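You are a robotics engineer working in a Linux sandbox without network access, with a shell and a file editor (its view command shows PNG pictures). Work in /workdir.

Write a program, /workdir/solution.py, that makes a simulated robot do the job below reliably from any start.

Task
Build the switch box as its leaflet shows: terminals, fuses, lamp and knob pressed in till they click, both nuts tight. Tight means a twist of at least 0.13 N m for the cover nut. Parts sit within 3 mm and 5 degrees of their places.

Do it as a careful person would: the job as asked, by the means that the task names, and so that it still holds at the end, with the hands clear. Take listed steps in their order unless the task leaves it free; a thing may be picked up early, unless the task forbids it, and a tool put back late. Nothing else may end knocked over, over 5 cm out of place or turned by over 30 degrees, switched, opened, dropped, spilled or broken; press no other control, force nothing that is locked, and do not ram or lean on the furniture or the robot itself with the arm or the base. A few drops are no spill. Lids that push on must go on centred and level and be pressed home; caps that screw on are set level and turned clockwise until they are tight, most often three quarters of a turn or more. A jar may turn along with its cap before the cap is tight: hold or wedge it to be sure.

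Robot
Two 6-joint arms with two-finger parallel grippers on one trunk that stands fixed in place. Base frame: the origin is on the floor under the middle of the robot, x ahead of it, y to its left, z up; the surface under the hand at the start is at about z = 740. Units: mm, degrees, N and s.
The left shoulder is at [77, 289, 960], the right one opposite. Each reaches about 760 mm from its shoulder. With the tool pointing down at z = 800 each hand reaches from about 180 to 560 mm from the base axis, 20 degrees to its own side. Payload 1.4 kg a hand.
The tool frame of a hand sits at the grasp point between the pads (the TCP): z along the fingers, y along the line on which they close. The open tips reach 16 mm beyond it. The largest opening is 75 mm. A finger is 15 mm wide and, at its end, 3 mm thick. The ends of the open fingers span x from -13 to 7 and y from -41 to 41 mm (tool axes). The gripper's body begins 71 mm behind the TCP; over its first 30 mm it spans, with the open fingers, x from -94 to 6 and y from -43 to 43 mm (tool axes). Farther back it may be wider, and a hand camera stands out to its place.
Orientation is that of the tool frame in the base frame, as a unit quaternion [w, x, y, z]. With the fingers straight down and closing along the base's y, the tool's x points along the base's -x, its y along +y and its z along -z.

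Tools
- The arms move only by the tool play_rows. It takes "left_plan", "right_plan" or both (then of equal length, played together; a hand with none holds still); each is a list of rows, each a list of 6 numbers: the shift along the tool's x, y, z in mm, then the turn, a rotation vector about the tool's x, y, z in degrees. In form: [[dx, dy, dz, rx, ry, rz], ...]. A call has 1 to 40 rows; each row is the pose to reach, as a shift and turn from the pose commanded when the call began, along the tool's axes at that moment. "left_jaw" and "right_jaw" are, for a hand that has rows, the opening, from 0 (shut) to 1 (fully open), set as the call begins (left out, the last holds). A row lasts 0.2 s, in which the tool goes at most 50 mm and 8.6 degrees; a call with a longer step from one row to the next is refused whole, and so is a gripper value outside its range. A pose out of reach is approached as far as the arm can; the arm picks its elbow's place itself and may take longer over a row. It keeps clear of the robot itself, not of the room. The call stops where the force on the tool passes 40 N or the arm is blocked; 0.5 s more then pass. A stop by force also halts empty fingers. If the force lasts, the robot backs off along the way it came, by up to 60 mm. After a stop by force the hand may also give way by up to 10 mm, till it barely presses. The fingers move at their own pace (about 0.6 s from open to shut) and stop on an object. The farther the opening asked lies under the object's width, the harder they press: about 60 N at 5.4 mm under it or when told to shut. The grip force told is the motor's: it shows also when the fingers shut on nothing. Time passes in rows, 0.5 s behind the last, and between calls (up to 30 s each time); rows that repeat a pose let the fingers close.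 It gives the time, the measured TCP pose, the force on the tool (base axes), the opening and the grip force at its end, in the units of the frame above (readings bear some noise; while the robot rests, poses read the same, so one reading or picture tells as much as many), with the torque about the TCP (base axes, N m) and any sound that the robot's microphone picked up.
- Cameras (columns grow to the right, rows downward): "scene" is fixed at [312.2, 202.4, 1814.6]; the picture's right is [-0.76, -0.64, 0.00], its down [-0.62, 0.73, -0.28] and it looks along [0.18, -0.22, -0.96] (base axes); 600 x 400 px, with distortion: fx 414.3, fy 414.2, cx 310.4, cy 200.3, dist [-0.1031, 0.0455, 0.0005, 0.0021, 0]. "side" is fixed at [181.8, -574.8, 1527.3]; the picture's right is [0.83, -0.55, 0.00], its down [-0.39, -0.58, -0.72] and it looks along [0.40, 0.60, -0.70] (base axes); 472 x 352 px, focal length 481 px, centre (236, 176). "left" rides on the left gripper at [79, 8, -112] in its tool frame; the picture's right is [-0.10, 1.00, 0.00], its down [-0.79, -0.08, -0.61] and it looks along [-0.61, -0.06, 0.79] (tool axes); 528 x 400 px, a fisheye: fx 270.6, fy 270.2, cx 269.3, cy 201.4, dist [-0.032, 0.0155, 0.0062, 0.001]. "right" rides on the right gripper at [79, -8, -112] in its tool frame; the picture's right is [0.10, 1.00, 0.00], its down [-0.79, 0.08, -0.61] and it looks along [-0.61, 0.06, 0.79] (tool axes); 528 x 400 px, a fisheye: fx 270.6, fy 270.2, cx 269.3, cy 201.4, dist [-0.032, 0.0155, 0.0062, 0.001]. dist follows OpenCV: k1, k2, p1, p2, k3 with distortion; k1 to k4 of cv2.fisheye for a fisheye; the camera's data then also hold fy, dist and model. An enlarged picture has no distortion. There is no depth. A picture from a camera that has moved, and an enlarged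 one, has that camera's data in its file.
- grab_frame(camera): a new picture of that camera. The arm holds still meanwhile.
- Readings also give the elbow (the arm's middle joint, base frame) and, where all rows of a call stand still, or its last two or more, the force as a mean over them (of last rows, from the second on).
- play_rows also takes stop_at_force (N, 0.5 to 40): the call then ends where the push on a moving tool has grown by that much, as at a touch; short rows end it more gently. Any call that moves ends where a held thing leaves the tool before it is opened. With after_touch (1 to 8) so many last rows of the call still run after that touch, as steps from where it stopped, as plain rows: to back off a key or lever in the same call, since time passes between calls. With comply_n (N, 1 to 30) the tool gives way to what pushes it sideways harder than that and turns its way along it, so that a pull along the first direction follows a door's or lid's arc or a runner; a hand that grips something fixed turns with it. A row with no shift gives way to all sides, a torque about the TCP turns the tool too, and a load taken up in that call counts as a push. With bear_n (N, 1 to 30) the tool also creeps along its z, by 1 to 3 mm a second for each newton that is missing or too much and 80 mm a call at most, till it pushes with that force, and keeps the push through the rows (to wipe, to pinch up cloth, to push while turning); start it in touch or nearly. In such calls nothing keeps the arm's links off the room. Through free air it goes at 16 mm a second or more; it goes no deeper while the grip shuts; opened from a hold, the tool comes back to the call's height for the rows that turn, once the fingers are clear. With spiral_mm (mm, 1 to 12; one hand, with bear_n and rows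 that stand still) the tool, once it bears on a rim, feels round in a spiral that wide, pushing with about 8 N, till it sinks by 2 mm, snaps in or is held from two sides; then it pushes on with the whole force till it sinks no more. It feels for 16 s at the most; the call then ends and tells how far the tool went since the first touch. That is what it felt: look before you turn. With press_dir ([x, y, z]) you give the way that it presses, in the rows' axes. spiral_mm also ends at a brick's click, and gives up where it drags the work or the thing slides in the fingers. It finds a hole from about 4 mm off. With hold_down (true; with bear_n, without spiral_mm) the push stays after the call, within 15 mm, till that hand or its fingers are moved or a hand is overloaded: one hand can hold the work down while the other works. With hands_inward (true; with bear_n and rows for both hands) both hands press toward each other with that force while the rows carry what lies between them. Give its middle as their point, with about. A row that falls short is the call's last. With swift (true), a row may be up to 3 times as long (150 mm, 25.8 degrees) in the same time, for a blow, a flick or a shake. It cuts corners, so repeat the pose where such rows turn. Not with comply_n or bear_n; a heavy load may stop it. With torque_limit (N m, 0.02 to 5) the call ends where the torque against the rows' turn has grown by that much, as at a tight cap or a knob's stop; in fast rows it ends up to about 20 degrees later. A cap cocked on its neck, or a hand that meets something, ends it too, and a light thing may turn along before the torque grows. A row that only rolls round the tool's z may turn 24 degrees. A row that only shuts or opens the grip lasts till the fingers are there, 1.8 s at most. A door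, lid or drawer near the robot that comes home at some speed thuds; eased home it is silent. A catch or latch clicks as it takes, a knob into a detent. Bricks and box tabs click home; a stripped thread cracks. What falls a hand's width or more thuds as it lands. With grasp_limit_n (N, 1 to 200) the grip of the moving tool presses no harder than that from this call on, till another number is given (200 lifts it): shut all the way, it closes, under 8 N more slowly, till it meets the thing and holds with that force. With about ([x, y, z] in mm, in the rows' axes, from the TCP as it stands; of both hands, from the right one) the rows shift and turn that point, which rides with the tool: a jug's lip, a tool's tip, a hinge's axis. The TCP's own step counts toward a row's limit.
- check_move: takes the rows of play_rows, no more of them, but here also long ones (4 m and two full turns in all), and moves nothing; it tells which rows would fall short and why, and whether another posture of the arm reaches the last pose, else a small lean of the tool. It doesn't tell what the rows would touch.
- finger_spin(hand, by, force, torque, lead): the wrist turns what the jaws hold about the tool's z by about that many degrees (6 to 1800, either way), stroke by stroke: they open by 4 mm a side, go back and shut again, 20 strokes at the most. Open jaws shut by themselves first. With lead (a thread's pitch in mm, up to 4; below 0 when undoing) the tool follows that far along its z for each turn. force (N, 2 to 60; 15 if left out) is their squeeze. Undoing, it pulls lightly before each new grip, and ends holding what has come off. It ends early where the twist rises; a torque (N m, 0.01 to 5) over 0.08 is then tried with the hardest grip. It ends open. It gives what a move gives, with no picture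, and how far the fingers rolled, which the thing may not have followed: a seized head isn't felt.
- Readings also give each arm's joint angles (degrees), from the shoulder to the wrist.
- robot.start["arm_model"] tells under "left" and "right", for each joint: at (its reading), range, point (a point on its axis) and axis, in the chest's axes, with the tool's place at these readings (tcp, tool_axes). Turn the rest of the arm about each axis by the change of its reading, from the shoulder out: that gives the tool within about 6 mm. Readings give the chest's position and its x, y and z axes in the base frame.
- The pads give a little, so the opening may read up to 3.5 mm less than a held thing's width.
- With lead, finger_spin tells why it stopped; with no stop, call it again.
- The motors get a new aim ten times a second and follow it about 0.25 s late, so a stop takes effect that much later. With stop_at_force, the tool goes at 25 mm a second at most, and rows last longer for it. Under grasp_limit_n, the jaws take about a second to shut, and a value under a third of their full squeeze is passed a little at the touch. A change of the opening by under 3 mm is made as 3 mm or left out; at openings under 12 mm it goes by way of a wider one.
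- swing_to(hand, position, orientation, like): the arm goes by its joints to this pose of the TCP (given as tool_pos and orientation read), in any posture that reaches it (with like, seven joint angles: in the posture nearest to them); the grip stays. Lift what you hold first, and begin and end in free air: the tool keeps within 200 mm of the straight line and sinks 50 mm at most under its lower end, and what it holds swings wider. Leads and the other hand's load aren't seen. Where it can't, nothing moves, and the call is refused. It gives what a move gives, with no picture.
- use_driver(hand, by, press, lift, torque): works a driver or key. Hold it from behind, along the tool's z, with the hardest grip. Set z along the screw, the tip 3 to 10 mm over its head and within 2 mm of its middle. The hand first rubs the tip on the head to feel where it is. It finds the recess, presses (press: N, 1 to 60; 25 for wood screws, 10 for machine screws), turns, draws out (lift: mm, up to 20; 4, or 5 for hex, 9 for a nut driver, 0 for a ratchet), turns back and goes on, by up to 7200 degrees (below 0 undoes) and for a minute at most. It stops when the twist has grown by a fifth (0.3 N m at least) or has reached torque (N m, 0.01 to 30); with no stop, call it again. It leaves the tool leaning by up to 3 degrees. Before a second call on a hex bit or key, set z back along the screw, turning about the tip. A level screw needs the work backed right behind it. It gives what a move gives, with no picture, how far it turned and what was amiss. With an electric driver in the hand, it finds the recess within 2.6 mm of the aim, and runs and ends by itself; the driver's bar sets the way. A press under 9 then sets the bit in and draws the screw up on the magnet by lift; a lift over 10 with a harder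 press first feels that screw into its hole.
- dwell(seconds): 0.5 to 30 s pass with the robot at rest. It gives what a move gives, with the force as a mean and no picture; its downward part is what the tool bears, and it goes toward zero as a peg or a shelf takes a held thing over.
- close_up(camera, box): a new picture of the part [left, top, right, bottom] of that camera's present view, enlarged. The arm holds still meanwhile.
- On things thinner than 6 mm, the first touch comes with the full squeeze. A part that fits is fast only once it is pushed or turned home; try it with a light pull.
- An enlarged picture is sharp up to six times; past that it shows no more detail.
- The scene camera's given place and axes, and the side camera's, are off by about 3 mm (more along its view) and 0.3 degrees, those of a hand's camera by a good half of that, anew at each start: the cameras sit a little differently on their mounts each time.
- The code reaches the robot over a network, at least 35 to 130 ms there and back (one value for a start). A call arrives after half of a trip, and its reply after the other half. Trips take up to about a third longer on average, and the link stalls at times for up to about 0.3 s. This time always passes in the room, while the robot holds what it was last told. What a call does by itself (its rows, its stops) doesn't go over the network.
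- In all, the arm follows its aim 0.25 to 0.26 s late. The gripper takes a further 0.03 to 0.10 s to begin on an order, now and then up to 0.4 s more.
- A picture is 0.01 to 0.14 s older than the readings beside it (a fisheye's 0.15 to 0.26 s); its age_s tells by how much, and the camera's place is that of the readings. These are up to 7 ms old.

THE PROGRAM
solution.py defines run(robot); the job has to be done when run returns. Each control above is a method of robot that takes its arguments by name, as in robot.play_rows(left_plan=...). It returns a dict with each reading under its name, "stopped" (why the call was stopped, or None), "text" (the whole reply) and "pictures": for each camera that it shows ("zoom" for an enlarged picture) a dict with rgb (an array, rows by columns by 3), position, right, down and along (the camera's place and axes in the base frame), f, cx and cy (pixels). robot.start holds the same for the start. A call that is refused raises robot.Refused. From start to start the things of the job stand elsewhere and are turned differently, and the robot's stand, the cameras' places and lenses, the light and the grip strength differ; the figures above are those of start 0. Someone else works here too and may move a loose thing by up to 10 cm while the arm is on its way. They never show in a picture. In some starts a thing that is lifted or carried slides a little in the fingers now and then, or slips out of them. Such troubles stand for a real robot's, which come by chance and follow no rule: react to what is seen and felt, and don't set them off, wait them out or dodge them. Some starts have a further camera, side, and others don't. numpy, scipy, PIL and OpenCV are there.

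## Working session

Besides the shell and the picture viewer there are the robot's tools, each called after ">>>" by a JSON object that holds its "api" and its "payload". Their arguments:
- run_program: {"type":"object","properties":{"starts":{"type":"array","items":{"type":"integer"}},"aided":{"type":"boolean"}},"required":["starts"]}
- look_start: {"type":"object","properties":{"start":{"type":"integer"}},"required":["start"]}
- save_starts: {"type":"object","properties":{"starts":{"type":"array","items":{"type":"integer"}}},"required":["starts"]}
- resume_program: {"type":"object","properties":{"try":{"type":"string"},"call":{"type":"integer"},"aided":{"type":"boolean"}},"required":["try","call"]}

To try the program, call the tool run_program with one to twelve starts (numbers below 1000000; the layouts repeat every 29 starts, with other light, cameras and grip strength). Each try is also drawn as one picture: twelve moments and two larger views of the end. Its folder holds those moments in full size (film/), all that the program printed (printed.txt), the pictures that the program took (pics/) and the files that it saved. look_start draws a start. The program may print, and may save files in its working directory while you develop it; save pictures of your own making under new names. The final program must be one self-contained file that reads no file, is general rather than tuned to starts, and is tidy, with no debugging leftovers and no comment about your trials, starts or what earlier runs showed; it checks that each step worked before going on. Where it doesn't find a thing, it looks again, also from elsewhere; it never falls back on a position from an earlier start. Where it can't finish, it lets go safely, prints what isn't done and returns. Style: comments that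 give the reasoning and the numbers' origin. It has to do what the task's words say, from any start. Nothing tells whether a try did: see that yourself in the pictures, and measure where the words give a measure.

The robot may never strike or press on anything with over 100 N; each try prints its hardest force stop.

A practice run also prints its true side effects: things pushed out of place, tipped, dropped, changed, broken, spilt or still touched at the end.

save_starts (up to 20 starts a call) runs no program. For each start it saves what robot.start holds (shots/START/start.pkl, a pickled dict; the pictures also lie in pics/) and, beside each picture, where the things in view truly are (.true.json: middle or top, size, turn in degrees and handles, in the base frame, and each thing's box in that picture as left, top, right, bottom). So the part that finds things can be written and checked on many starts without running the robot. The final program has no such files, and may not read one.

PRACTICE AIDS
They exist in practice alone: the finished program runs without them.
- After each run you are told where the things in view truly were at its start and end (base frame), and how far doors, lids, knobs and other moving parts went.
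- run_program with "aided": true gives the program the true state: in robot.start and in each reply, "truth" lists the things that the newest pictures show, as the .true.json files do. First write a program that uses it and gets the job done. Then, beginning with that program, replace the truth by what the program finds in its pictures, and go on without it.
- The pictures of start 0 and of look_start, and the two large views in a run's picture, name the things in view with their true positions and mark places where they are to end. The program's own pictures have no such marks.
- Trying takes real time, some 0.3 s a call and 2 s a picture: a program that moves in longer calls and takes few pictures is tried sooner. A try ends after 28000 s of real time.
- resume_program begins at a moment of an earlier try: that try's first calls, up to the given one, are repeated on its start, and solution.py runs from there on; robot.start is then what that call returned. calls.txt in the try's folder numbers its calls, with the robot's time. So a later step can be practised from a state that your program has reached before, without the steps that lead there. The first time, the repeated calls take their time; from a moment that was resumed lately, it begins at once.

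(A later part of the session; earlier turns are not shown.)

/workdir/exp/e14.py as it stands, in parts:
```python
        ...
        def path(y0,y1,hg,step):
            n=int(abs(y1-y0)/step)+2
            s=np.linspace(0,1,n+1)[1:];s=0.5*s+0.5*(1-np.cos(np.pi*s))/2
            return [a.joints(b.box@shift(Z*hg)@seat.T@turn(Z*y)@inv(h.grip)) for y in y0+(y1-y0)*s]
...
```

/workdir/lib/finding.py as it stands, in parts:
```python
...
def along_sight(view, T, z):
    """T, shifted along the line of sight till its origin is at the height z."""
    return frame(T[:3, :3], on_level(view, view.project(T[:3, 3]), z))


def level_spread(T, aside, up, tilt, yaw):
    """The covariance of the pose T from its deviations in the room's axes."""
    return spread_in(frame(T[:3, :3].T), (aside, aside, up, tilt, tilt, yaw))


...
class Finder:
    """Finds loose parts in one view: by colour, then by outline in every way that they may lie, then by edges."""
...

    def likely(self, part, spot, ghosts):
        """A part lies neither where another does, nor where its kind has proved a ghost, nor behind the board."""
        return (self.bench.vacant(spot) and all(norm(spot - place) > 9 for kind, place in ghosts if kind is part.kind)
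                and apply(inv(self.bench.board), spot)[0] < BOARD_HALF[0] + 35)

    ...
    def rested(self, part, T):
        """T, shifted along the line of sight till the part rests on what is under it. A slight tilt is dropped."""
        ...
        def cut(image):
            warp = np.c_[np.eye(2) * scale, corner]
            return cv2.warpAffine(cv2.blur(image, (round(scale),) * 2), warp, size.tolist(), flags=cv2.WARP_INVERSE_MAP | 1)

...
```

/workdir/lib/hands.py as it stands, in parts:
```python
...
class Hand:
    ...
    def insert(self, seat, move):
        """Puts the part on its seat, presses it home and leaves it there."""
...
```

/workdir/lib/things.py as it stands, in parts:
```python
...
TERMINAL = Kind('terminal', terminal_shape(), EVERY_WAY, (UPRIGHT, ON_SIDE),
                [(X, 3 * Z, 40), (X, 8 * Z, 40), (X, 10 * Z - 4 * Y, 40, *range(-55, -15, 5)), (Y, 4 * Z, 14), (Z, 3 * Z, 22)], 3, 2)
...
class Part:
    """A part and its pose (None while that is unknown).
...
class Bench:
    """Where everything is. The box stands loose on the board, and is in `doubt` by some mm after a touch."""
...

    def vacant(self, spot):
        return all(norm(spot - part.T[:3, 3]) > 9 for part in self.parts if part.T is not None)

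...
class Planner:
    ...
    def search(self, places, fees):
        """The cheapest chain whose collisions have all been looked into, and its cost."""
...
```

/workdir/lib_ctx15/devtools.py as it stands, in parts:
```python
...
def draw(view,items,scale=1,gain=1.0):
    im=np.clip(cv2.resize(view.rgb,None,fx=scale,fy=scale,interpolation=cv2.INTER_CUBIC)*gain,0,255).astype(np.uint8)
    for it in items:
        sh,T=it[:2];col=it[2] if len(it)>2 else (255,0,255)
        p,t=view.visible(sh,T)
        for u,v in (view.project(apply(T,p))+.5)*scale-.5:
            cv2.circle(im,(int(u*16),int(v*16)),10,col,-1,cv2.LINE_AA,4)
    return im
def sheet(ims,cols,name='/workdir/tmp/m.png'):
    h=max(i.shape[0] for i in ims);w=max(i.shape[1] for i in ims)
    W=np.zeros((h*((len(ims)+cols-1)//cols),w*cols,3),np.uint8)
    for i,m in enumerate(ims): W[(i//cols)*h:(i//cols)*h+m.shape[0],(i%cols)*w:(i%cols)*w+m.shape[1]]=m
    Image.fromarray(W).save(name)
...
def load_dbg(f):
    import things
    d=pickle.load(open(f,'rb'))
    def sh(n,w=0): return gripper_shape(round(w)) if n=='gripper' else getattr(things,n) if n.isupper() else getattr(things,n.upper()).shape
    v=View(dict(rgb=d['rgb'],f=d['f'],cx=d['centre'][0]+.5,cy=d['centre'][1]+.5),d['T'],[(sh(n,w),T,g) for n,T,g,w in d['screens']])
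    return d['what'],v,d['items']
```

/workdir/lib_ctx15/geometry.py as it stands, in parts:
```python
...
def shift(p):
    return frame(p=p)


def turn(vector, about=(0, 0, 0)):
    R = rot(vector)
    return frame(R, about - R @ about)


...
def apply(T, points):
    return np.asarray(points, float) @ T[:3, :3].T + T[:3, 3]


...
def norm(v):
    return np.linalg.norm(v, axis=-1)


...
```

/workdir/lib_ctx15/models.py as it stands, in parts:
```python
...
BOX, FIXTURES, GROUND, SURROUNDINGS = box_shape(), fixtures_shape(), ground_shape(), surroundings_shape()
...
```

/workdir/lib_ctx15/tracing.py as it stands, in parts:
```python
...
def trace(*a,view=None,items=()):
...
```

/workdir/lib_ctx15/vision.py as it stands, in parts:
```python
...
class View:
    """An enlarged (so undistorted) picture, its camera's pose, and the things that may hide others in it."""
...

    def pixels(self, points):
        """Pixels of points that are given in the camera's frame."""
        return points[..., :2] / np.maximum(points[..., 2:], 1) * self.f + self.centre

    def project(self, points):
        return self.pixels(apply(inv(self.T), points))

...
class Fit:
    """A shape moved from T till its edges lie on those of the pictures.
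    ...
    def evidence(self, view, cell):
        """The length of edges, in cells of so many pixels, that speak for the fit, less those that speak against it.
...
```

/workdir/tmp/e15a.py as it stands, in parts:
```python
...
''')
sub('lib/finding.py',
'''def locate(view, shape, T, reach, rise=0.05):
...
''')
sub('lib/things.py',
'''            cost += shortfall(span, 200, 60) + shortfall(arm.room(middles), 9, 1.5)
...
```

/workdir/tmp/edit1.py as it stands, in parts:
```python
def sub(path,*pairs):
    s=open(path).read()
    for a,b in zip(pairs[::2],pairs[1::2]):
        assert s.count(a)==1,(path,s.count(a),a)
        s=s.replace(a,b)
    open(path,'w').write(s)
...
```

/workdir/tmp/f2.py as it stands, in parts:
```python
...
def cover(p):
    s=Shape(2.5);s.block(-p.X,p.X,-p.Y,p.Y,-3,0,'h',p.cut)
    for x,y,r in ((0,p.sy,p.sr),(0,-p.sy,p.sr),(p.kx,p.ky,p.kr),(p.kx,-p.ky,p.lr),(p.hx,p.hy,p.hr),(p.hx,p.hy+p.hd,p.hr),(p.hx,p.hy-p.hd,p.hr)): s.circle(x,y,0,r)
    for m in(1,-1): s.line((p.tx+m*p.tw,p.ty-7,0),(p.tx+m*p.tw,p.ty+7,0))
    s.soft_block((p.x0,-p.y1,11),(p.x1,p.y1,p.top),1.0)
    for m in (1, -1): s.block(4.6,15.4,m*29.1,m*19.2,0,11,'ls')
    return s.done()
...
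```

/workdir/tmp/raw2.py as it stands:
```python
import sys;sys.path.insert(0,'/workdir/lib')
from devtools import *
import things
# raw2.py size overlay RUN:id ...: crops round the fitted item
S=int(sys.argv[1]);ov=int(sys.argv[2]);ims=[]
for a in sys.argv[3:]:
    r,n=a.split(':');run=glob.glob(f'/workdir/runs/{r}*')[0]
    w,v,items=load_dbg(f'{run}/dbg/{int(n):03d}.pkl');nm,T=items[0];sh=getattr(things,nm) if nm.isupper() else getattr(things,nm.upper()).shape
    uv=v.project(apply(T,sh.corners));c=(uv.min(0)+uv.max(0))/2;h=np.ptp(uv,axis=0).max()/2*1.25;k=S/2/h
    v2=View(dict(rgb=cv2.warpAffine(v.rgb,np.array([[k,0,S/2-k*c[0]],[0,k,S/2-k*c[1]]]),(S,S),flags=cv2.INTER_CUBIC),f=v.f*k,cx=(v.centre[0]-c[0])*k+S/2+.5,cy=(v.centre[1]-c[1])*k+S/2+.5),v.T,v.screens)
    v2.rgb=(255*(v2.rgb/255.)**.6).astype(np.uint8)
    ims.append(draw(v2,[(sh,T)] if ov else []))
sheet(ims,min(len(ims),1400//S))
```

```bash
cd /workdir; grep -e DROPPED -e TROUBLE -e "PLAN" -e "\] found green" -e "refit" -e "at grasp" -e "shut" -e SURVEY -e "comes up" runs/047_start146/trace.txt | sed 's/  */ /g; s/\[ /[/g' | cut -c1-200 | tail -62; echo; grep -e DROPPED -e TROUBLE -e "PLAN" -e "\] found fuse" -e "refit" -e "at grasp" -e "shut" -e SURVEY -e landed -e INSPECT -e truth runs/047_start150/trace.txt | sed 's/  */ /g; s/\[ /[/g' | cut -c1-200 | grep -A16 DROPPED
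```

```text
[177 338s] SURVEY missing [] #22
[177 341s] PLAN green terminal 5.34 ['l w22 d1.5 CD25>CD25 (0.8,0.0)@-130,-108,7', 'r w40 d1.5 BD35>CD55 (0.0,1.5)'] 
[177 345s] PLAN shove green terminal right [502.24 10.32 779.22] [519.84 76.01 779.22] [0.4 0.3 -0.87] [-0.18 0.95 0.25] 
[180 365s] refit green terminal 145 0.18 0.23 [517.35 45.31 763.65] [0.45 -0.76 0.35] [0.03 -0.17 -1.52] [-15.03 -16.1 -23.83 -19.82 -22.99 -26.07 -28.14 -30.03] #23
[180 365s] TROUBLE green terminal the green terminal is not where it was 
[203 398s] SURVEY missing ['green terminal'] #24
[206 412s] found green terminal 0.49 0.55 [526.56 41.07 763.3 0. 1. -0. ] [0.55] 
[206 412s] SURVEY missing [] #25
[206 414s] PLAN green terminal 9.46 ['l w22 d1.5 CD15>CD15 (5.5,0.0)@-130,-28,7', 'r w40 d1.5 BD35>CD55 (0.0,1.5)'] 
[208 437s] refit green terminal 174 0.45 9.11 [521.43 42.5 767.26] [-5.13 1.43 3.96] [0.11 -0.21 -3.11] [5.51 5.34 5.28 -8.32 -15.11 -3.6 -16.53 -18.4 ] #26
[212 446s] at grasp [-5.87 0.97 -8.47 0.89 1.87 -0.02] 
[212 446s] TROUBLE green terminal the fingers meet something at the green terminal 
[237 486s] SURVEY missing ['green terminal'] #27
[240 502s] found green terminal 0.43 0.52 [527.03 42.07 763.3 0. 1. -0. ] [0.52] 
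[240 502s] SURVEY missing [] #28
[240 504s] PLAN green terminal 9.45 ['l w22 d1.5 CD15>CD15 (5.5,0.0)@-130,-28,7', 'r w40 d1.5 BD35>CD55 (0.0,1.5)'] 
[242 528s] refit green terminal 182 0.48 8.79 [522.53 43.26 767.21] [-4.51 1.19 3.91] [-0.39 -0.21 -2.91] [9.07 8.22 7.13 7.38 -13.39 -0.59 -12.16 -13.96] #29
[246 539s] at grasp [-4.54 0.3 -7.85 0.84 1.9 0.04] 
[246 539s] TROUBLE green terminal the fingers meet something at the green terminal 
[271 576s] SURVEY missing ['green terminal'] #30
[274 592s] found green terminal 0.44 0.50 [527.36 42.3 763.3 0. 1. -0. ] [0.5] 
[274 592s] SURVEY missing [] #31
[274 596s] PLAN green terminal 10.21 ['r w40 d4.0 CD25>CD25 (6.1,0.3)@-130,-108,7', 'r w40 d1.5 BD35>CD55 (0.0,1.5)'] 
[278 631s] refit green terminal 181 0.27 7.91 [520.04 46.08 765.45] [-7.32 3.78 2.15] [0.01 0.57 -5.91] [-21.37 -13.43 -16.65 -28.96 -20.82 -18.08 -24.83 -22.55] #32
[278 631s] TROUBLE green terminal the green terminal is not where it was 
[303 668s] SURVEY missing ['green terminal'] #33
[306 686s] found green terminal 0.47 0.51 [527.14 42.3 763.3 -0. 1. -0. ] [0.51] 
[306 686s] SURVEY missing [] #34
[306 688s] PLAN green terminal 10.08 ['l w22 d1.5 CD15>CD15 (5.5,0.0)@-130,-28,7', 'r w40 d1.5 BD35>CD55 (0.0,1.5)'] 
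[308 715s] refit green terminal 187 0.46 8.73 [523.1 43.46 767.33] [-4.05 1.16 4.03] [0.28 0.04 -3.01] [7.45 6.68 6.99 7.34 -16.64 -2.95 -10.71 -10.4 ] #35
[312 728s] at grasp [-6.26 2.6 -8.63 1.08 1.93 0.07] 
[312 728s] TROUBLE green terminal the fingers meet something at the green terminal 
[337 769s] SURVEY missing ['green terminal'] #36
[340 786s] found green terminal 0.45 0.51 [527.26 42.49 763.3 -0. 1. -0. ] [0.51] 
[340 786s] SURVEY missing [] #37
[340 788s] PLAN green terminal 10.05 ['l w22 d1.5 CD15>CD15 (5.5,0.0)@-130,-28,7', 'r w40 d1.5 BD35>CD55 (0.0,1.5)'] 
[342 814s] refit green terminal 181 0.49 7.34 [522.8 43.37 766.82] [-4.45 0.88 3.52] [-0.3 -0.09 -3.48] [4.22 4.92 4.57 4.75 -16.23 -2.56 -10.15 -10.5 ] #38
[346 823s] at grasp [-4.61 0.57 -8.4 0.95 2.04 -0.12] 
[346 823s] TROUBLE green terminal the fingers meet something at the green terminal 
[371 864s] SURVEY missing ['green terminal'] #39
[374 879s] found green terminal 0.45 0.49 [527.31 42.73 763.3 -0. 1. -0. ] [0.49] 
[374 880s] SURVEY missing [] #40
[374 882s] PLAN green terminal 10.42 ['l w22 d1.5 CD30>CD30 (5.9,0.0)@-130,-108,7', 'r w40 d1.5 BD35>CD55 (0.0,1.5)'] 
[376 906s] refit green terminal 169 0.51 6.80 [524.65 34.93 764.78] [-2.66 -7.8 1.48] [149.01 -100.18 0.24] [0.9 -0.58 1.47 -11.26 -15.41 3.15 0.03 -4.07] #41
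[376 908s] PLAN green terminal 9.22 ['l w22 d1.5 CD15>CD15 (5.3,0.0)@-130,-28,7', 'r w40 d1.5 BD35>CD55 (0.0,1.5)'] 
[378 912s] refit green terminal 202 0.48 5.95 [522.93 42.98 766.62] [-1.72 8.06 1.83] [-143.69 108.37 -0.06] [-6.01 -6.62 -5.98 2.08 -15.97 7.24 -5.43 -13.8 ] #42
[378 914s] PLAN green terminal 9.09 ['l w22 d1.5 CD30>CD30 (4.5,0.0)@-130,-108,7', 'r w40 d1.5 BD35>CD55 (0.0,1.5)'] 
[380 919s] refit green terminal 188 0.57 4.94 [525.49 42.01 768.86] [2.56 -0.97 2.25] [0.86 -0.57 1.07] [6.7 12.75 6.56 11.6 -14.19 3.64 1.74 1.77] #43
[384 924s] at grasp [0.08 -0.06 -0.32 0.24 -0.03 0.11] 
[385 925s] shut 26.90 60.10 
[387 929s] TROUBLE green terminal the fingers do not get the green terminal 
[412 968s] SURVEY missing ['green terminal'] #44
[415 984s] found green terminal 0.47 0.50 [526.56 42.54 763.3 -0. 1. -0. ] [0.5] 
[415 984s] SURVEY missing [] #45
[415 987s] PLAN green terminal 10.21 ['r w40 d1.5 CD25>CD25 (5.7,0.0)@-129,-106,7', 'r w40 d1.5 BD35>CD55 (0.0,1.5)'] 
[419 1021s] refit green terminal 186 0.28 7.58 [519.73 45.86 765.78] [-6.83 3.32 2.48] [0.09 0.4 -5.68] [-21.44 -10.29 -26.24 -24.47 -20.13 -16.98 -14.17 -18.69] #46
[419 1021s] TROUBLE green terminal the green terminal is not where it was 
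[444 1060s] SURVEY missing ['green terminal'] #47
[447 1078s] found green terminal 0.46 0.49 [526.71 42.25 763.3 0. 1. -0. ] [0.49] 
[447 1078s] SURVEY missing [] #48
[447 1081s] PLAN green terminal 10.76 ['l w22 d1.5 CD15>CD15 (5.6,0.0)@-129,-26,7', 'r w40 d1.5 BD35>CD55 (0.0,1.5)'] 
[449 1108s] refit green terminal 201 0.53 8.00 [520.66 36.77 764.74] [-6.05 -5.48 1.43] [146.97 -102.32 0.35] [6.34 6.4 -9.71 -2.85 -15.37 -3.48 7.84 -3.93] #49

[244 586s] DROPPED fuse carrier [18.18 -44.08 42.37] 
[244 586s] TROUBLE fuse carrier the held thing left the tool 
[265 635s] found fuse carrier 1.06 0.84 [556.3 -267.78 766. 0. -0. 1. ] [0.84] 
[265 635s] SURVEY missing [] #55
[265 636s] PLAN fuse carrier 1.46 ['r w42 d1.5 CD20>CD20 (0.2,0.1)'] 
[268 653s] refit fuse carrier 74 0.81 0.80 [556.06 -264.41 766.43] [-0.24 3.37 0.44] [-0.01 0. 0.19] [26.51 26.51 -1.82 -9.61 -16.08 -1.09 -15.15 -12.69] #56
[272 659s] at grasp [-0.06 0.17 -1.8 -0.09 0.16 -0.07] 
[273 662s] shut 40.90 60.40 
[286 700s] landed [0. 0. 0.] [1.12 -0.58 -7.56 -0.13 -0.16 -1.21] [-6.4 -2.7 2.3] [23.24 59.79 54.23 54.64 20.01 68.09] 
[297 734s] refit fuse carrier 62 0.86 2.82 [533.7 -77. 773.44] [-0.47 -0.04 -0.97] [0.02 -0.35 -0.21] [24.14 24.14 24.14 24.14 -7.04 20.33 20.34 20.33] #62
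[297 734s] INSPECT fuse carrier [0.47 0.03 -0.97 -0.02 0.35 -0.21] 0.86 
[297 734s] truth [([536.0, -46.0, 774.0], [760.0, 788.0], -90.0, 0), ([537.0, -76.0, 774.0], [760.0, 789.0], -90.0, 2), ([521.0, -30.0, 781.0], [752.0, 810.0], -90.0, 0)] 
[297 734s] PLAN cable grommet 1.03 ['l w13 d10.0 CD15>CD15 (0.0,0.0)'] 
[301 744s] refit cable grommet 203 0.80 0.84 [435.52 123.92 765.7 ] [-0.09 -0.24 1.1 ] [-0.22 0.29 -0.82] [47.04 47.04 -9.75 3.91 16.52 16.52 -13.41 -16.13] #63
[303 747s] at grasp [1.03 -0.09 0.07 0.03 -0.21 -0.25] 
[304 748s] shut 12.10 60.00 
[314 771s] landed [0. 0. 0.] [0.75 -0.43 -16.99 0.04 -0.15 -0.77] [-3.7 1.5 1.5] [-29.58 50.04 70.91 43.49 5.91 31.2 ] 
```

```bash
cd /workdir; grep -e DROPPED -e TROUBLE -e "PLAN" -e "\] found fuse" -e "refit" -e "shut" -e SURVEY -e landed -e INSPECT -e truth runs/047_start150/trace.txt | sed 's/  */ /g; s/\[ /[/g' | cut -c1-220 | grep -B14 DROPPED; python3 tmp/raw2.py 450 1 047_start146:23 047_start146:26 047_start146:43; cp tmp/m.png tmp/m2.png; ls runs/047_start145/dbg | tail -3;  grep -e SURVEY runs/047_start145/trace.txt | sed -n 8,22p
```

```text
[182 433s] INSPECT grey terminal [-0.05 -0.22 0.6 0.09 0.08 0.09] 0.90 
[182 433s] truth [([537.0, 20.0, 771.0], [757.0, 785.0], -90.0, 0), ([521.0, -30.0, 781.0], [752.0, 810.0], -90.0, 0)] 
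[182 435s] PLAN fuse carrier 3.78 ['r w42 d4.0 BD5>BD5 (0.0,0.0)@-131,-170,9', 'r w42 d1.5 BD35>CD55 (0.0,1.4)'] 
[185 443s] refit fuse carrier 131 0.89 1.51 [556.55 -172.31 760.69] [0.33 3.12 -0.3 ] [-0.64 0.06 0.81] [-1.25 50.1 50.09 4.95 -3.48 -17.42 -8.93 -3.41] #43
[190 451s] shut 40.90 59.70 
[203 487s] refit fuse carrier 127 0.84 1.50 [388.6 -200.42 761.45] [-0.52 1.27 0.42] [0.8 -0.07 0.25] [47.95 47.93 47.94 47.94 -16.97 28.99 11.29 28.99] #45
[206 493s] shut 40.90 60.60 
[219 529s] landed [0. 0. 0.] [0.35 0.67 -8.19 0.02 0.09 -0.17] [-4.4 -1.1 3. ] [16.33 54.2 77.08 24.08 51.7 64.4 ] 
[230 557s] refit fuse carrier 74 0.80 1.71 [532.81 -46.16 773.94] [-0.32 0.11 -0.47] [0.04 -0.08 -0.91] [30.12 30.12 18.49 18.6 2.81 25.06 9.9 25.06] #51
[230 557s] INSPECT fuse carrier [0.32 -0.11 -0.47 -0.04 0.08 -0.91] 0.80 
[230 557s] truth [([536.0, -46.0, 774.0], [760.0, 788.0], -90.0, 1), ([521.0, -30.0, 781.0], [752.0, 810.0], -90.0, 0)] 
[230 558s] PLAN fuse carrier 1.41 ['r w18 d1.5 CD20>CD20 (0.0,0.2)'] 
[232 563s] refit fuse carrier 97 0.96 1.73 [553.22 -265.15 764.9 ] [-1.59 3.19 -1.1 ] [0.16 0.41 0.4 ] [8.19 43.97 18.94 43.95 -7.59 5.42 5.44 -9.98] #52
[236 568s] shut 16.90 60.20 
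[244 586s] DROPPED fuse carrier [18.18 -44.08 42.37] 
192.pkl
193.jpg
193.pkl
[485 1094s] SURVEY missing ['fuse carrier']  #68
[488 1111s] SURVEY missing ['fuse carrier']  #69
[490 1114s] SURVEY missing ['fuse carrier']  #70
[492 1119s] SURVEY missing ['fuse carrier']  #71
[494 1123s] SURVEY missing ['fuse carrier']  #72
[498 1134s] SURVEY missing ['fuse carrier']  #73
[500 1138s] SURVEY missing ['fuse carrier']  #74
[502 1143s] SURVEY missing ['fuse carrier']  #75
[504 1147s] SURVEY missing ['fuse carrier']  #76
[525 1178s] SURVEY missing ['fuse carrier']  #77
[528 1193s] SURVEY missing ['fuse carrier']  #78
[530 1196s] SURVEY missing ['fuse carrier']  #79
[532 1200s] SURVEY missing ['fuse carrier']  #80
[534 1205s] SURVEY missing ['fuse carrier']  #81
[538 1215s] SURVEY missing ['fuse carrier']  #82
```

View /workdir/tmp/m2.png

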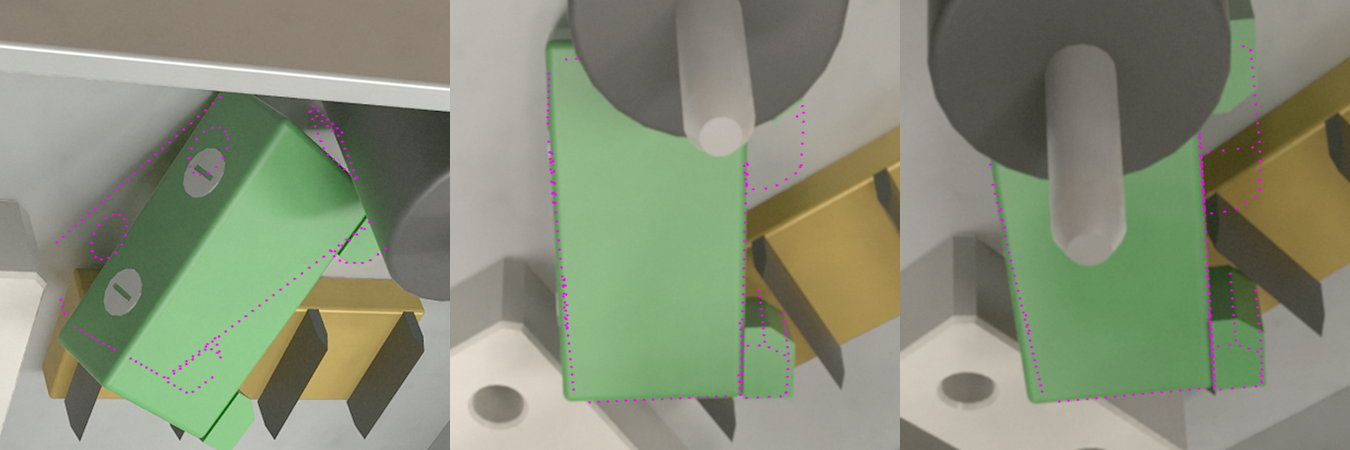

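```bash
cd /workdir; cat > tmp/bx1.py <<'E'
import sys;sys.path.insert(0,'/workdir/lib')
from devtools import *
import things
# bx1.py size RUN:id ...: crops round the box in SURVEY pictures
S=int(sys.argv[1]);ims=[]
for a in sys.argv[2:]:
    r,n=a.split(':');run=glob.glob(f'/workdir/runs/{r}*')[0]
    w,v,items=load_dbg(f'{run}/dbg/{int(n):03d}.pkl');T=items[-1][1]
    uv=v.project(apply(T,BOX.corners));c=(uv.min(0)+uv.max(0))/2;h=np.ptp(uv,axis=0).max()/2*1.05;k=S/2/h
    print(a,v.rgb.shape,'px/mm',v.f/norm((v.T-T)[:3,3]))
    ims.append(cv2.warpAffine(v.rgb,np.array([[k,0,S/2-k*c[0]],[0,k,S/2-k*c[1]]]),(S,S),flags=cv2.INTER_CUBIC))
sheet(ims,min(len(ims),1400//S))
E
python3 tmp/bx1.py 460 047_start145:68 047_start145:72 047_start145:74 047_start146:22 047_start146:24 047_start146:25; sed -n 1,140p lib/shapes.py
```

```text
047_start145:68 (880, 1620, 3) px/mm 1.923361470141243
047_start145:72 (528, 528, 3) px/mm 1.5608279977288355
047_start145:74 (528, 528, 3) px/mm 1.4745521574089124
047_start146:22 (880, 1620, 3) px/mm 1.9027674624922277
047_start146:24 (880, 1620, 3) px/mm 1.902766319672241
047_start146:25 (528, 528, 3) px/mm 1.4296762139403174
from geometry import *

# ----------------------------------------------------------------------------------------------------
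# Shapes
# ----------------------------------------------------------------------------------------------------


class Shape:
    """A thing as convex solids (to hide and to collide) and as edges (to be found in pictures)."""

    def __init__(self, step):
        self.step = step
        self.hulls, self.rods, self.soft, self.rounding, self.tones = [], [], [], {}, {}
        self.points, self.tangents = np.zeros((0, 3)), np.zeros((0, 3))

    def paint(self, tone):
        """Gives the solid that was added last a colour of its own."""
        self.tones[len(self.hulls) - 1] = tone

    def add_edge(self, points, tangents):
        self.points = np.vstack([self.points, points])
        self.tangents = np.vstack([self.tangents, tangents])

    def line(self, *corners):
        for a, b in zip(np.array(corners[:-1], float), np.array(corners[1:], float)):
            n = max(1, round(norm(b - a) / self.step - 0.13))
            self.add_edge(a + np.outer((np.arange(n) + 0.5) / n, b - a), np.tile(unit(b - a), (n, 1)))

    def circle(self, x, y, z, r):
        a = np.linspace(0, 2 * np.pi, max(12, int(2 * np.pi * r / self.step)), endpoint=False)
        self.add_edge(np.c_[x + r * np.cos(a), y + r * np.sin(a), z + 0 * a], np.c_[-np.sin(a), np.cos(a), 0 * a])

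    def prism(self, outline, axis, low, high, edges='lhs'):
        """A convex outline drawn out along an axis, with edges at its (l)ow end, (h)igh end and (s)ides."""
        ends = [np.insert(np.array(outline, float), axis, v, axis=1) for v in (low, high)]
        self.hulls.append(np.vstack(ends))
        for key, ring in zip('lh', ends):
            if key in edges:
                self.line(*ring, ring[0])
        if 's' in edges:
            for a, b in zip(*ends):
                self.line(a, b)

    def block(self, x0, x1, y0, y1, z0, z1, edges='lhs', cut=0.0):
        self.prism(rectangle(x0, x1, y0, y1, cut), 2, z0, z1, edges)

    def soft_block(self, low, high, r):
        """A block whose edges are rounded with radius r."""
        self.block(*np.c_[low, high].ravel(), '')
        self.rounding[len(self.hulls) - 1] = 0.35 * r
        middle, half, axes = np.add(low, high) / 2, np.subtract(high, low) / 2 - r, np.eye(3)
        for k, a, b in itertools.product(range(3), (-1, 1), (-1, 1)):
            a, b = a * axes[k - 1], b * axes[k - 2]
            for t in np.linspace(-half[k], half[k], round(2 * half[k] / self.step - 0.13) + 2)[1:-1]:
                self.soft.append([middle + (a + b) * half + t * axes[k], axes[k], a * r, b * r])

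    def rod(self, x, y, r, z0, z1, edges='lhs', ribs=0.0):
        """A rod along z. Ribs stand out by so much, and make its outline wider."""
        a = np.arange(12) * np.pi / 6
        self.prism(np.c_[x + r * np.cos(a), y + r * np.sin(a)], 2, z0, z1, '')
        for key, z in zip('lh', (z0, z1)):
            if key in edges:
                self.circle(x, y, z, r)
        if 's' in edges:
            self.rods.append((x, y, r + ribs, z0, z1))

    def dome(self, r, z0, z1, rounding):
        """A rod round the z axis whose upper edge is rounded."""
        self.rods.append((0, 0, r, z0, z1 - rounding))
        outs = np.array([rot(Z * a) @ X for a in np.arange(0, 360, 360 / int(2 * np.pi * r / self.step))])
        self.soft += [[out * (r - rounding) + Z * (z1 - rounding), np.cross(Z, out), out * rounding, Z * rounding]
                      for out in outs]
        rings = ((r, z0), (r, z1 - rounding), (r - 0.3 * rounding, z1 - 0.3 * rounding), (r - rounding, z1))
        self.hulls.append(np.array([rot(Z * a) @ (x, 0, z) for x, z in rings for a in range(0, 360, 30)]))

    def done(self):
        faces = [np.unique(ConvexHull(h).equations.round(5), axis=0) for h in self.hulls]
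        most = max(len(f) for f in faces)
        self.planes = np.array([np.vstack([f] + [f[:1]] * (most - len(f))) for f in faces], np.float32)
        self.rounding = np.array([[self.rounding.get(i, 0)] for i in range(len(faces))], np.float32)
        self.corners = np.vstack(self.hulls)
        self.low, self.high = self.corners.min(axis=0), self.corners.max(axis=0)
        self.soft = np.reshape(self.soft, (-1, 4, 3))
        return self

    def edges(self, eye, shading):
        """Points and tangents of all edges, with the outlines of round parts as seen from `eye`."""
        points, tangents = [self.points], [self.tangents]
        if len(self.soft):
            # A rounded edge shows where the view grazes it; a tight one also by its shading, between two faces.
            core, along, a, b = self.soft.transpose(1, 0, 2)
            facing = [((eye - core - n) * n).sum(axis=1) > 0 for n in (a, b)]
            graze = unit(np.cross(along, eye - core))
            graze *= np.sign((graze * (a + b)).sum(axis=1, keepdims=True))
            out = np.where((facing[0] != facing[1])[:, None], graze, unit(a + b) * (shading & (norm(a) < 2))[:, None])
            points.append(core + out * norm(a)[:, None])
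            tangents.append(along)
        for x, y, r, z0, z1 in self.rods:
            n = max(2, round((z1 - z0) / self.step - 0.13))
            z = z0 + (np.arange(n) + 0.5) / n * (z1 - z0)
            toward = np.arctan2(eye[1] - y, eye[0] - x)
            aside = np.arccos(r / max(np.hypot(eye[0] - x, eye[1] - y), r))
            for a in (toward - aside, toward + aside):
                points.append(np.c_[x + r * np.cos(a) + 0 * z, y + r * np.sin(a) + 0 * z, z])
                tangents.append(np.tile(Z, (n, 1)))
        return np.vstack(points), np.vstack(tangents)

    def hides(self, points, eye, grow=-0.12):
        """Which points the solids, grown by `grow`, hide from `eye`."""
        normal, offset = self.planes[..., :3], self.planes[..., 3] + self.rounding - np.float32(grow)
        start = (normal @ eye.astype(np.float32) + offset)[..., None]
        rate = normal @ (points - eye).astype(np.float32).T
        t = -start / np.where(np.abs(rate) < 1e-6, np.float32(1e-6), rate)
        enter = np.where(rate <= -1e-6, t, 0).max(axis=1)
        leave = np.where(rate > -1e-6, t, 1).min(axis=1)
        return (enter < np.minimum(leave, 1)).any(axis=0)

    def distance(self, points):
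        """Each point's distance from the nearest solid (below 0 inside; too small off corners)."""
        heights = self.planes[..., :3] @ np.asarray(points, np.float32).T + self.planes[..., 3:]
        return heights.max(axis=1).min(axis=0)

    def top(self, points):
        """The height of the highest solid over or under each point (-inf beside them all)."""
        sides = self.planes[..., :2] @ np.asarray(points, np.float32)[:, :2].T + self.planes[..., 3:]
        up = self.planes[..., 2:3]
        z = np.where(up > 0.01, -sides / np.maximum(up, 0.01), np.inf).min(axis=1)
        return np.where((sides + up * z[:, None]).max(axis=1) < 0.05, z, -np.inf).max(axis=0)

    def skin(self):
        """Points on the solids' edges, at most 4 mm apart."""
        pairs = [h[list(pair)] for h in self.hulls for face in ConvexHull(h).simplices
                 for pair in itertools.combinations(face, 2)]
        points = np.vstack([np.linspace(a, b, int(norm(b - a) / 4) + 2) for a, b in pairs])
        return points[np.unique((points / 2).round(), axis=0, return_index=True)[1]]
```

View /workdir/tmp/m.png

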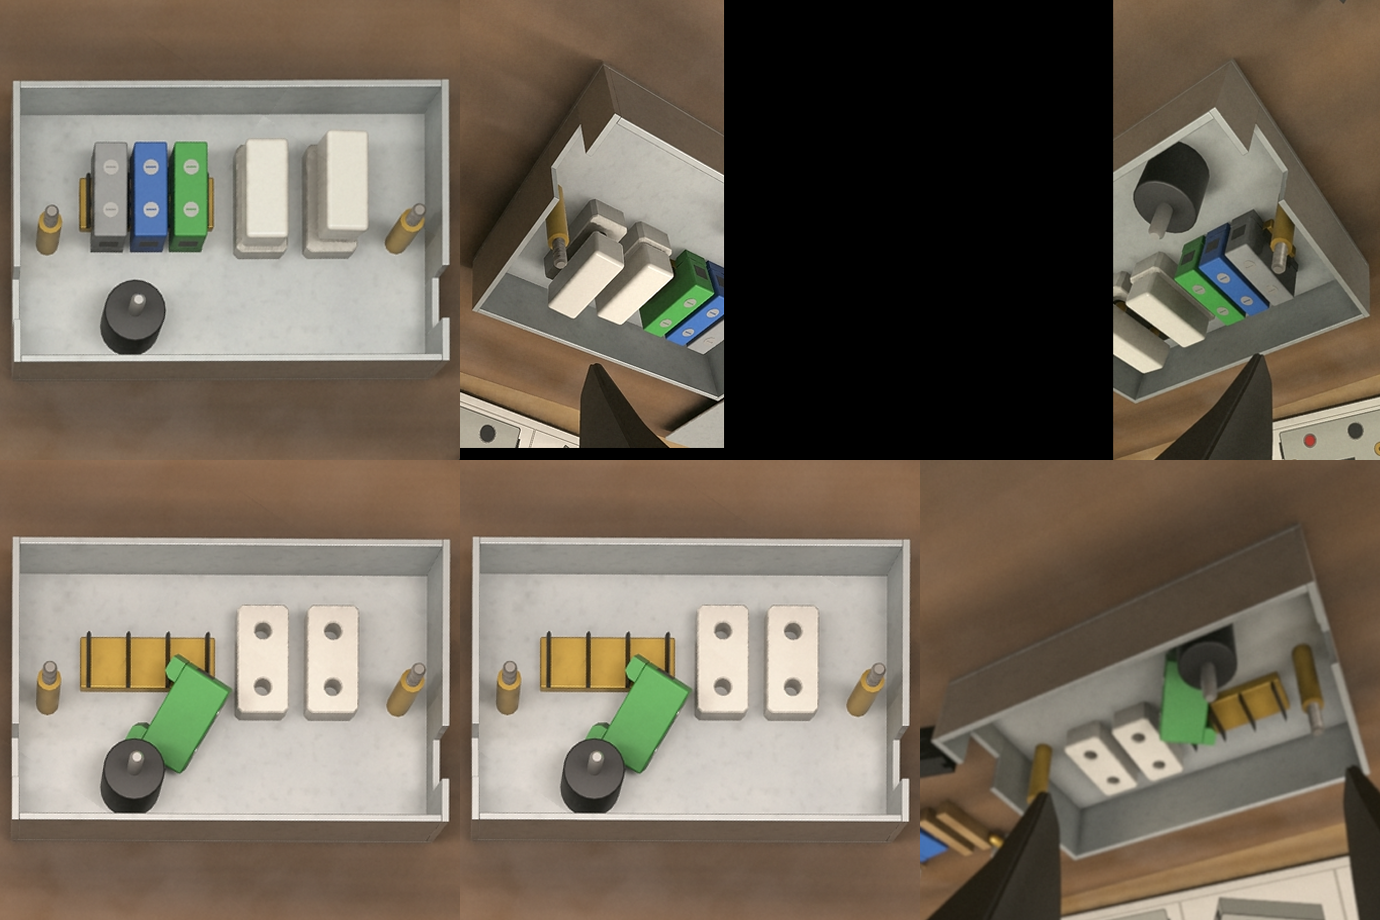

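```bash
cd /workdir; python3 - <<'E'
import sys;sys.path.insert(0,'/workdir/tmp')
from edit1 import *
sub('lib/finding.py',
'''    def likely(self, part, spot, ghosts):
''','''    def rummage(self, part, ghosts):
        """The pose of a part that has fallen into the open box, if any. There it may lie any way, and pale on pale."""
        view, bench, shape, options = self.view.cut(apply(self.bench.box, BOX.corners)), self.bench, part.kind.shape, []
        scale = view.f / norm((view.T - bench.box)[:3, 3])
        for tilt, spin in itertools.product(range(0, 181, 18), range(0, 360 // len(part.kind.twins), 18)):
            attitude = bench.box @ shift(Z * 30) @ turn(X * tilt) @ turn(Z * spin)
            for T in search(view, shape, attitude, 85 * scale, range(0, 360, 12), 4) if tilt % 180 or not spin else ():
                options.append(Fit([view], shape, T, level_spread(T, 3, 0.5, 9, 9), (3, 1.8)))
        options.sort(key=lambda fit: -fit.evidence(view, 1.6 * scale))
        poses = [self.rested(part, fit.T) for fit in options if self.likely(part, along_sight(view, fit.T, bench.box[2, 3] + 20)[:3, 3], ghosts)]
        fits = [Fit([self.view], shape, T, level_spread(T, 1, 0.1, 2, 3), (1.8, 1.3)) for T in poses[:25] if bench.in_box(T[:3, 3])]
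        for fit in fits:
            trace('  cand', part.name, fit.T[:3, 3], fit.T[2, :3], fit.count, fit.found, fit.evidence(self.view, 1.6 * scale))
        fit = max(fits, key=lambda fit: fit.evidence(self.view, 1.6 * scale), default=None)
        return fit

    def likely(self, part, spot, ghosts):
''')
sub('lib/things.py','''    def vacant(self, spot):
''','''    def in_box(self, spot):
        return not self.cover.seated and (np.abs(apply(inv(self.box), spot)[:2]) < BOX.high[:2]).all()

    def vacant(self, spot):
''')
sub('lib/vision.py','''    def pixels(self, points):
''','''    def cut(self, points):
        """The part of the view that shows these points, without its screens."""
        uv = np.clip(self.project(points), 0, self.size).astype(int)
        (left, top), (right, bottom) = uv.min(axis=0), uv.max(axis=0)
        cx, cy = self.centre + 0.5 - (left, top)
        return View({'rgb': self.rgb[top:bottom, left:right], 'f': self.f, 'cx': cx, 'cy': cy}, self.T)

    def pixels(self, points):
''')
E
cat > tmp/rm1.py <<'E'
import sys;sys.path.insert(0,'/workdir/lib')
from devtools import *
from job import *
import things,tracing,os
# rm1.py RUN:id:kind[:tone] ... : rummage in SURVEY pictures
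ims=[]
for a in sys.argv[1:]:
    r,n,k=a.split(':');run=glob.glob(f'/workdir/runs/{r}*')[0]
    w,v,items=load_dbg(f'{run}/dbg/{int(n):03d}.pkl');box=items[-1][1];v.screens=[]
    parts=[Part(nm,getattr(things,nm.upper()),'pale',T) for nm,T in items[:-1]]
    b=Bench(parts,box,box)
    for p in parts: p.seated=b.in_box(p.T[:3,3])
    kind={'green':TERMINAL,'blue':TERMINAL,'grey':TERMINAL}.get(k) or getattr(things,k.upper())
    me=Part(k,kind,{'green':'green','blue':'blue','grommet':'dark'}.get(k,'pale'));b.parts.append(me)
    if os.path.exists('trace.txt'): os.remove('trace.txt')
    tracing.S['on']=True;t=time.time();F=Finder(v,b,[me]);fit=F.rummage(me,[])
    print(a,'%.1fs'%(time.time()-t),fit and (apply(inv(box),fit.T[:3,3]),fit.T[2,:3],fit.count,round(fit.found,2),round(fit.evidence(v,3),1)))
    if os.path.exists('trace.txt'): os.system("grep cand trace.txt | sed 's/  */ /g' | sort -t' ' -k99 | awk '{print $NF, $0}' | sort -rn | cut -d' ' -f2- | head -%d"%(int(os.environ.get('N',0))))
    c=v.project(box[:3,3]+Z*20);S=460;kk=1.15
    v2=View(dict(rgb=cv2.warpAffine(v.rgb,np.array([[kk,0,S/2-kk*c[0]],[0,kk,S/3-kk*c[1]]]),(S,S*2//3),flags=cv2.INTER_CUBIC),f=v.f*kk,cx=(v.centre[0]-c[0])*kk+S/2+.5,cy=(v.centre[1]-c[1])*kk+S/3+.5),v.T,v.screens)
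    ims.append(draw(v2,[(kind.shape,fit.T)] if fit else []))
sheet(ims,3)
E
grep SURVEY runs/044_start118/trace.txt | head -8; N=6 python3 tmp/rm1.py 047_start145:68:fuse 047_start146:22:green 044_start118:45:grey 047_start146:1:fuse 047_start146:1:grey 047_start150:55:fuse
```

```text
[30 67s] SURVEY missing []  #1
[250 669s] SURVEY missing ['grey terminal']  #49
[253 684s] SURVEY missing ['grey terminal']  #50
[255 690s] SURVEY missing ['grey terminal']  #51
[257 695s] SURVEY missing ['grey terminal']  #52
[259 700s] SURVEY missing ['grey terminal']  #53
[261 704s] SURVEY missing []  #54
[290 753s] SURVEY missing ['grey terminal']  #56
[ 9s] cand fuse [531.87 77.36 792.24] [-0.3 0.69 0.65] 174 0.68 47.92 
[ 9s] cand fuse [530.23 77.55 793.25] [-0.13 0.71 0.69] 168 0.64 43.51 
[ 9s] cand fuse [529.65 77.85 793.05] [-0.12 0.68 0.72] 166 0.65 41.51 
[ 9s] cand fuse [528.51 77.77 794.17] [0.1 0.7 0.7] 168 0.64 40.12 
[ 9s] cand fuse [530.71 77.62 794.36] [-0.45 0.65 0.61] 170 0.60 36.68 
[ 9s] cand fuse [529.23 78.36 798.96] [ 0.63 -0.56 0.53] 168 0.59 33.02 
[ 19s] cand green [533.89 7.97 777. ] [-0. 1. -0.02] 323 0.61 45.92 
[ 19s] cand green [530.82 67.38 794.15] [0.19 0.05 0.98] 287 0.57 39.95 
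[ 19s] cand green [530.64 67.39 794.55] [0.2 0.05 0.98] 287 0.55 36.55 
[ 19s] cand green [536.03 8.41 785.71] [-0.52 0.85 -0.12] 357 0.66 34.17 
[ 19s] cand green [529.37 8.95 790.08] [ 0.78 -0.61 -0.12] 392 0.66 31.01 
[ 19s] cand green [529.2 67.99 795.19] [0.27 0.16 0.95] 288 0.53 29.30 
047_start145:68:fuse 8.1s (array([12.24,  8.  , 40.24]), array([-0.3 ,  0.69,  0.65]), 174, np.float64(0.68), np.float64(47.2))
047_start146:22:green 10.0s (array([  9.14, -17.4 ,  25.  ]), array([-0.  ,  1.  , -0.02]), 323, np.float64(0.61), np.float64(45.3))Traceback (most recent call last):
  File "/workdir/tmp/rm1.py", line 11, in <module>
    b=Bench(parts,box,box)
  File "/workdir/lib/things.py", line 94, in __init__
    self.cover = next(part for part in parts if part.kind is COVER)
                 ~~~~^^^^^^^^^^^^^^^^^^^^^^^^^^^^^^^^^^^^^^^^^^^^^^
StopIteration
```

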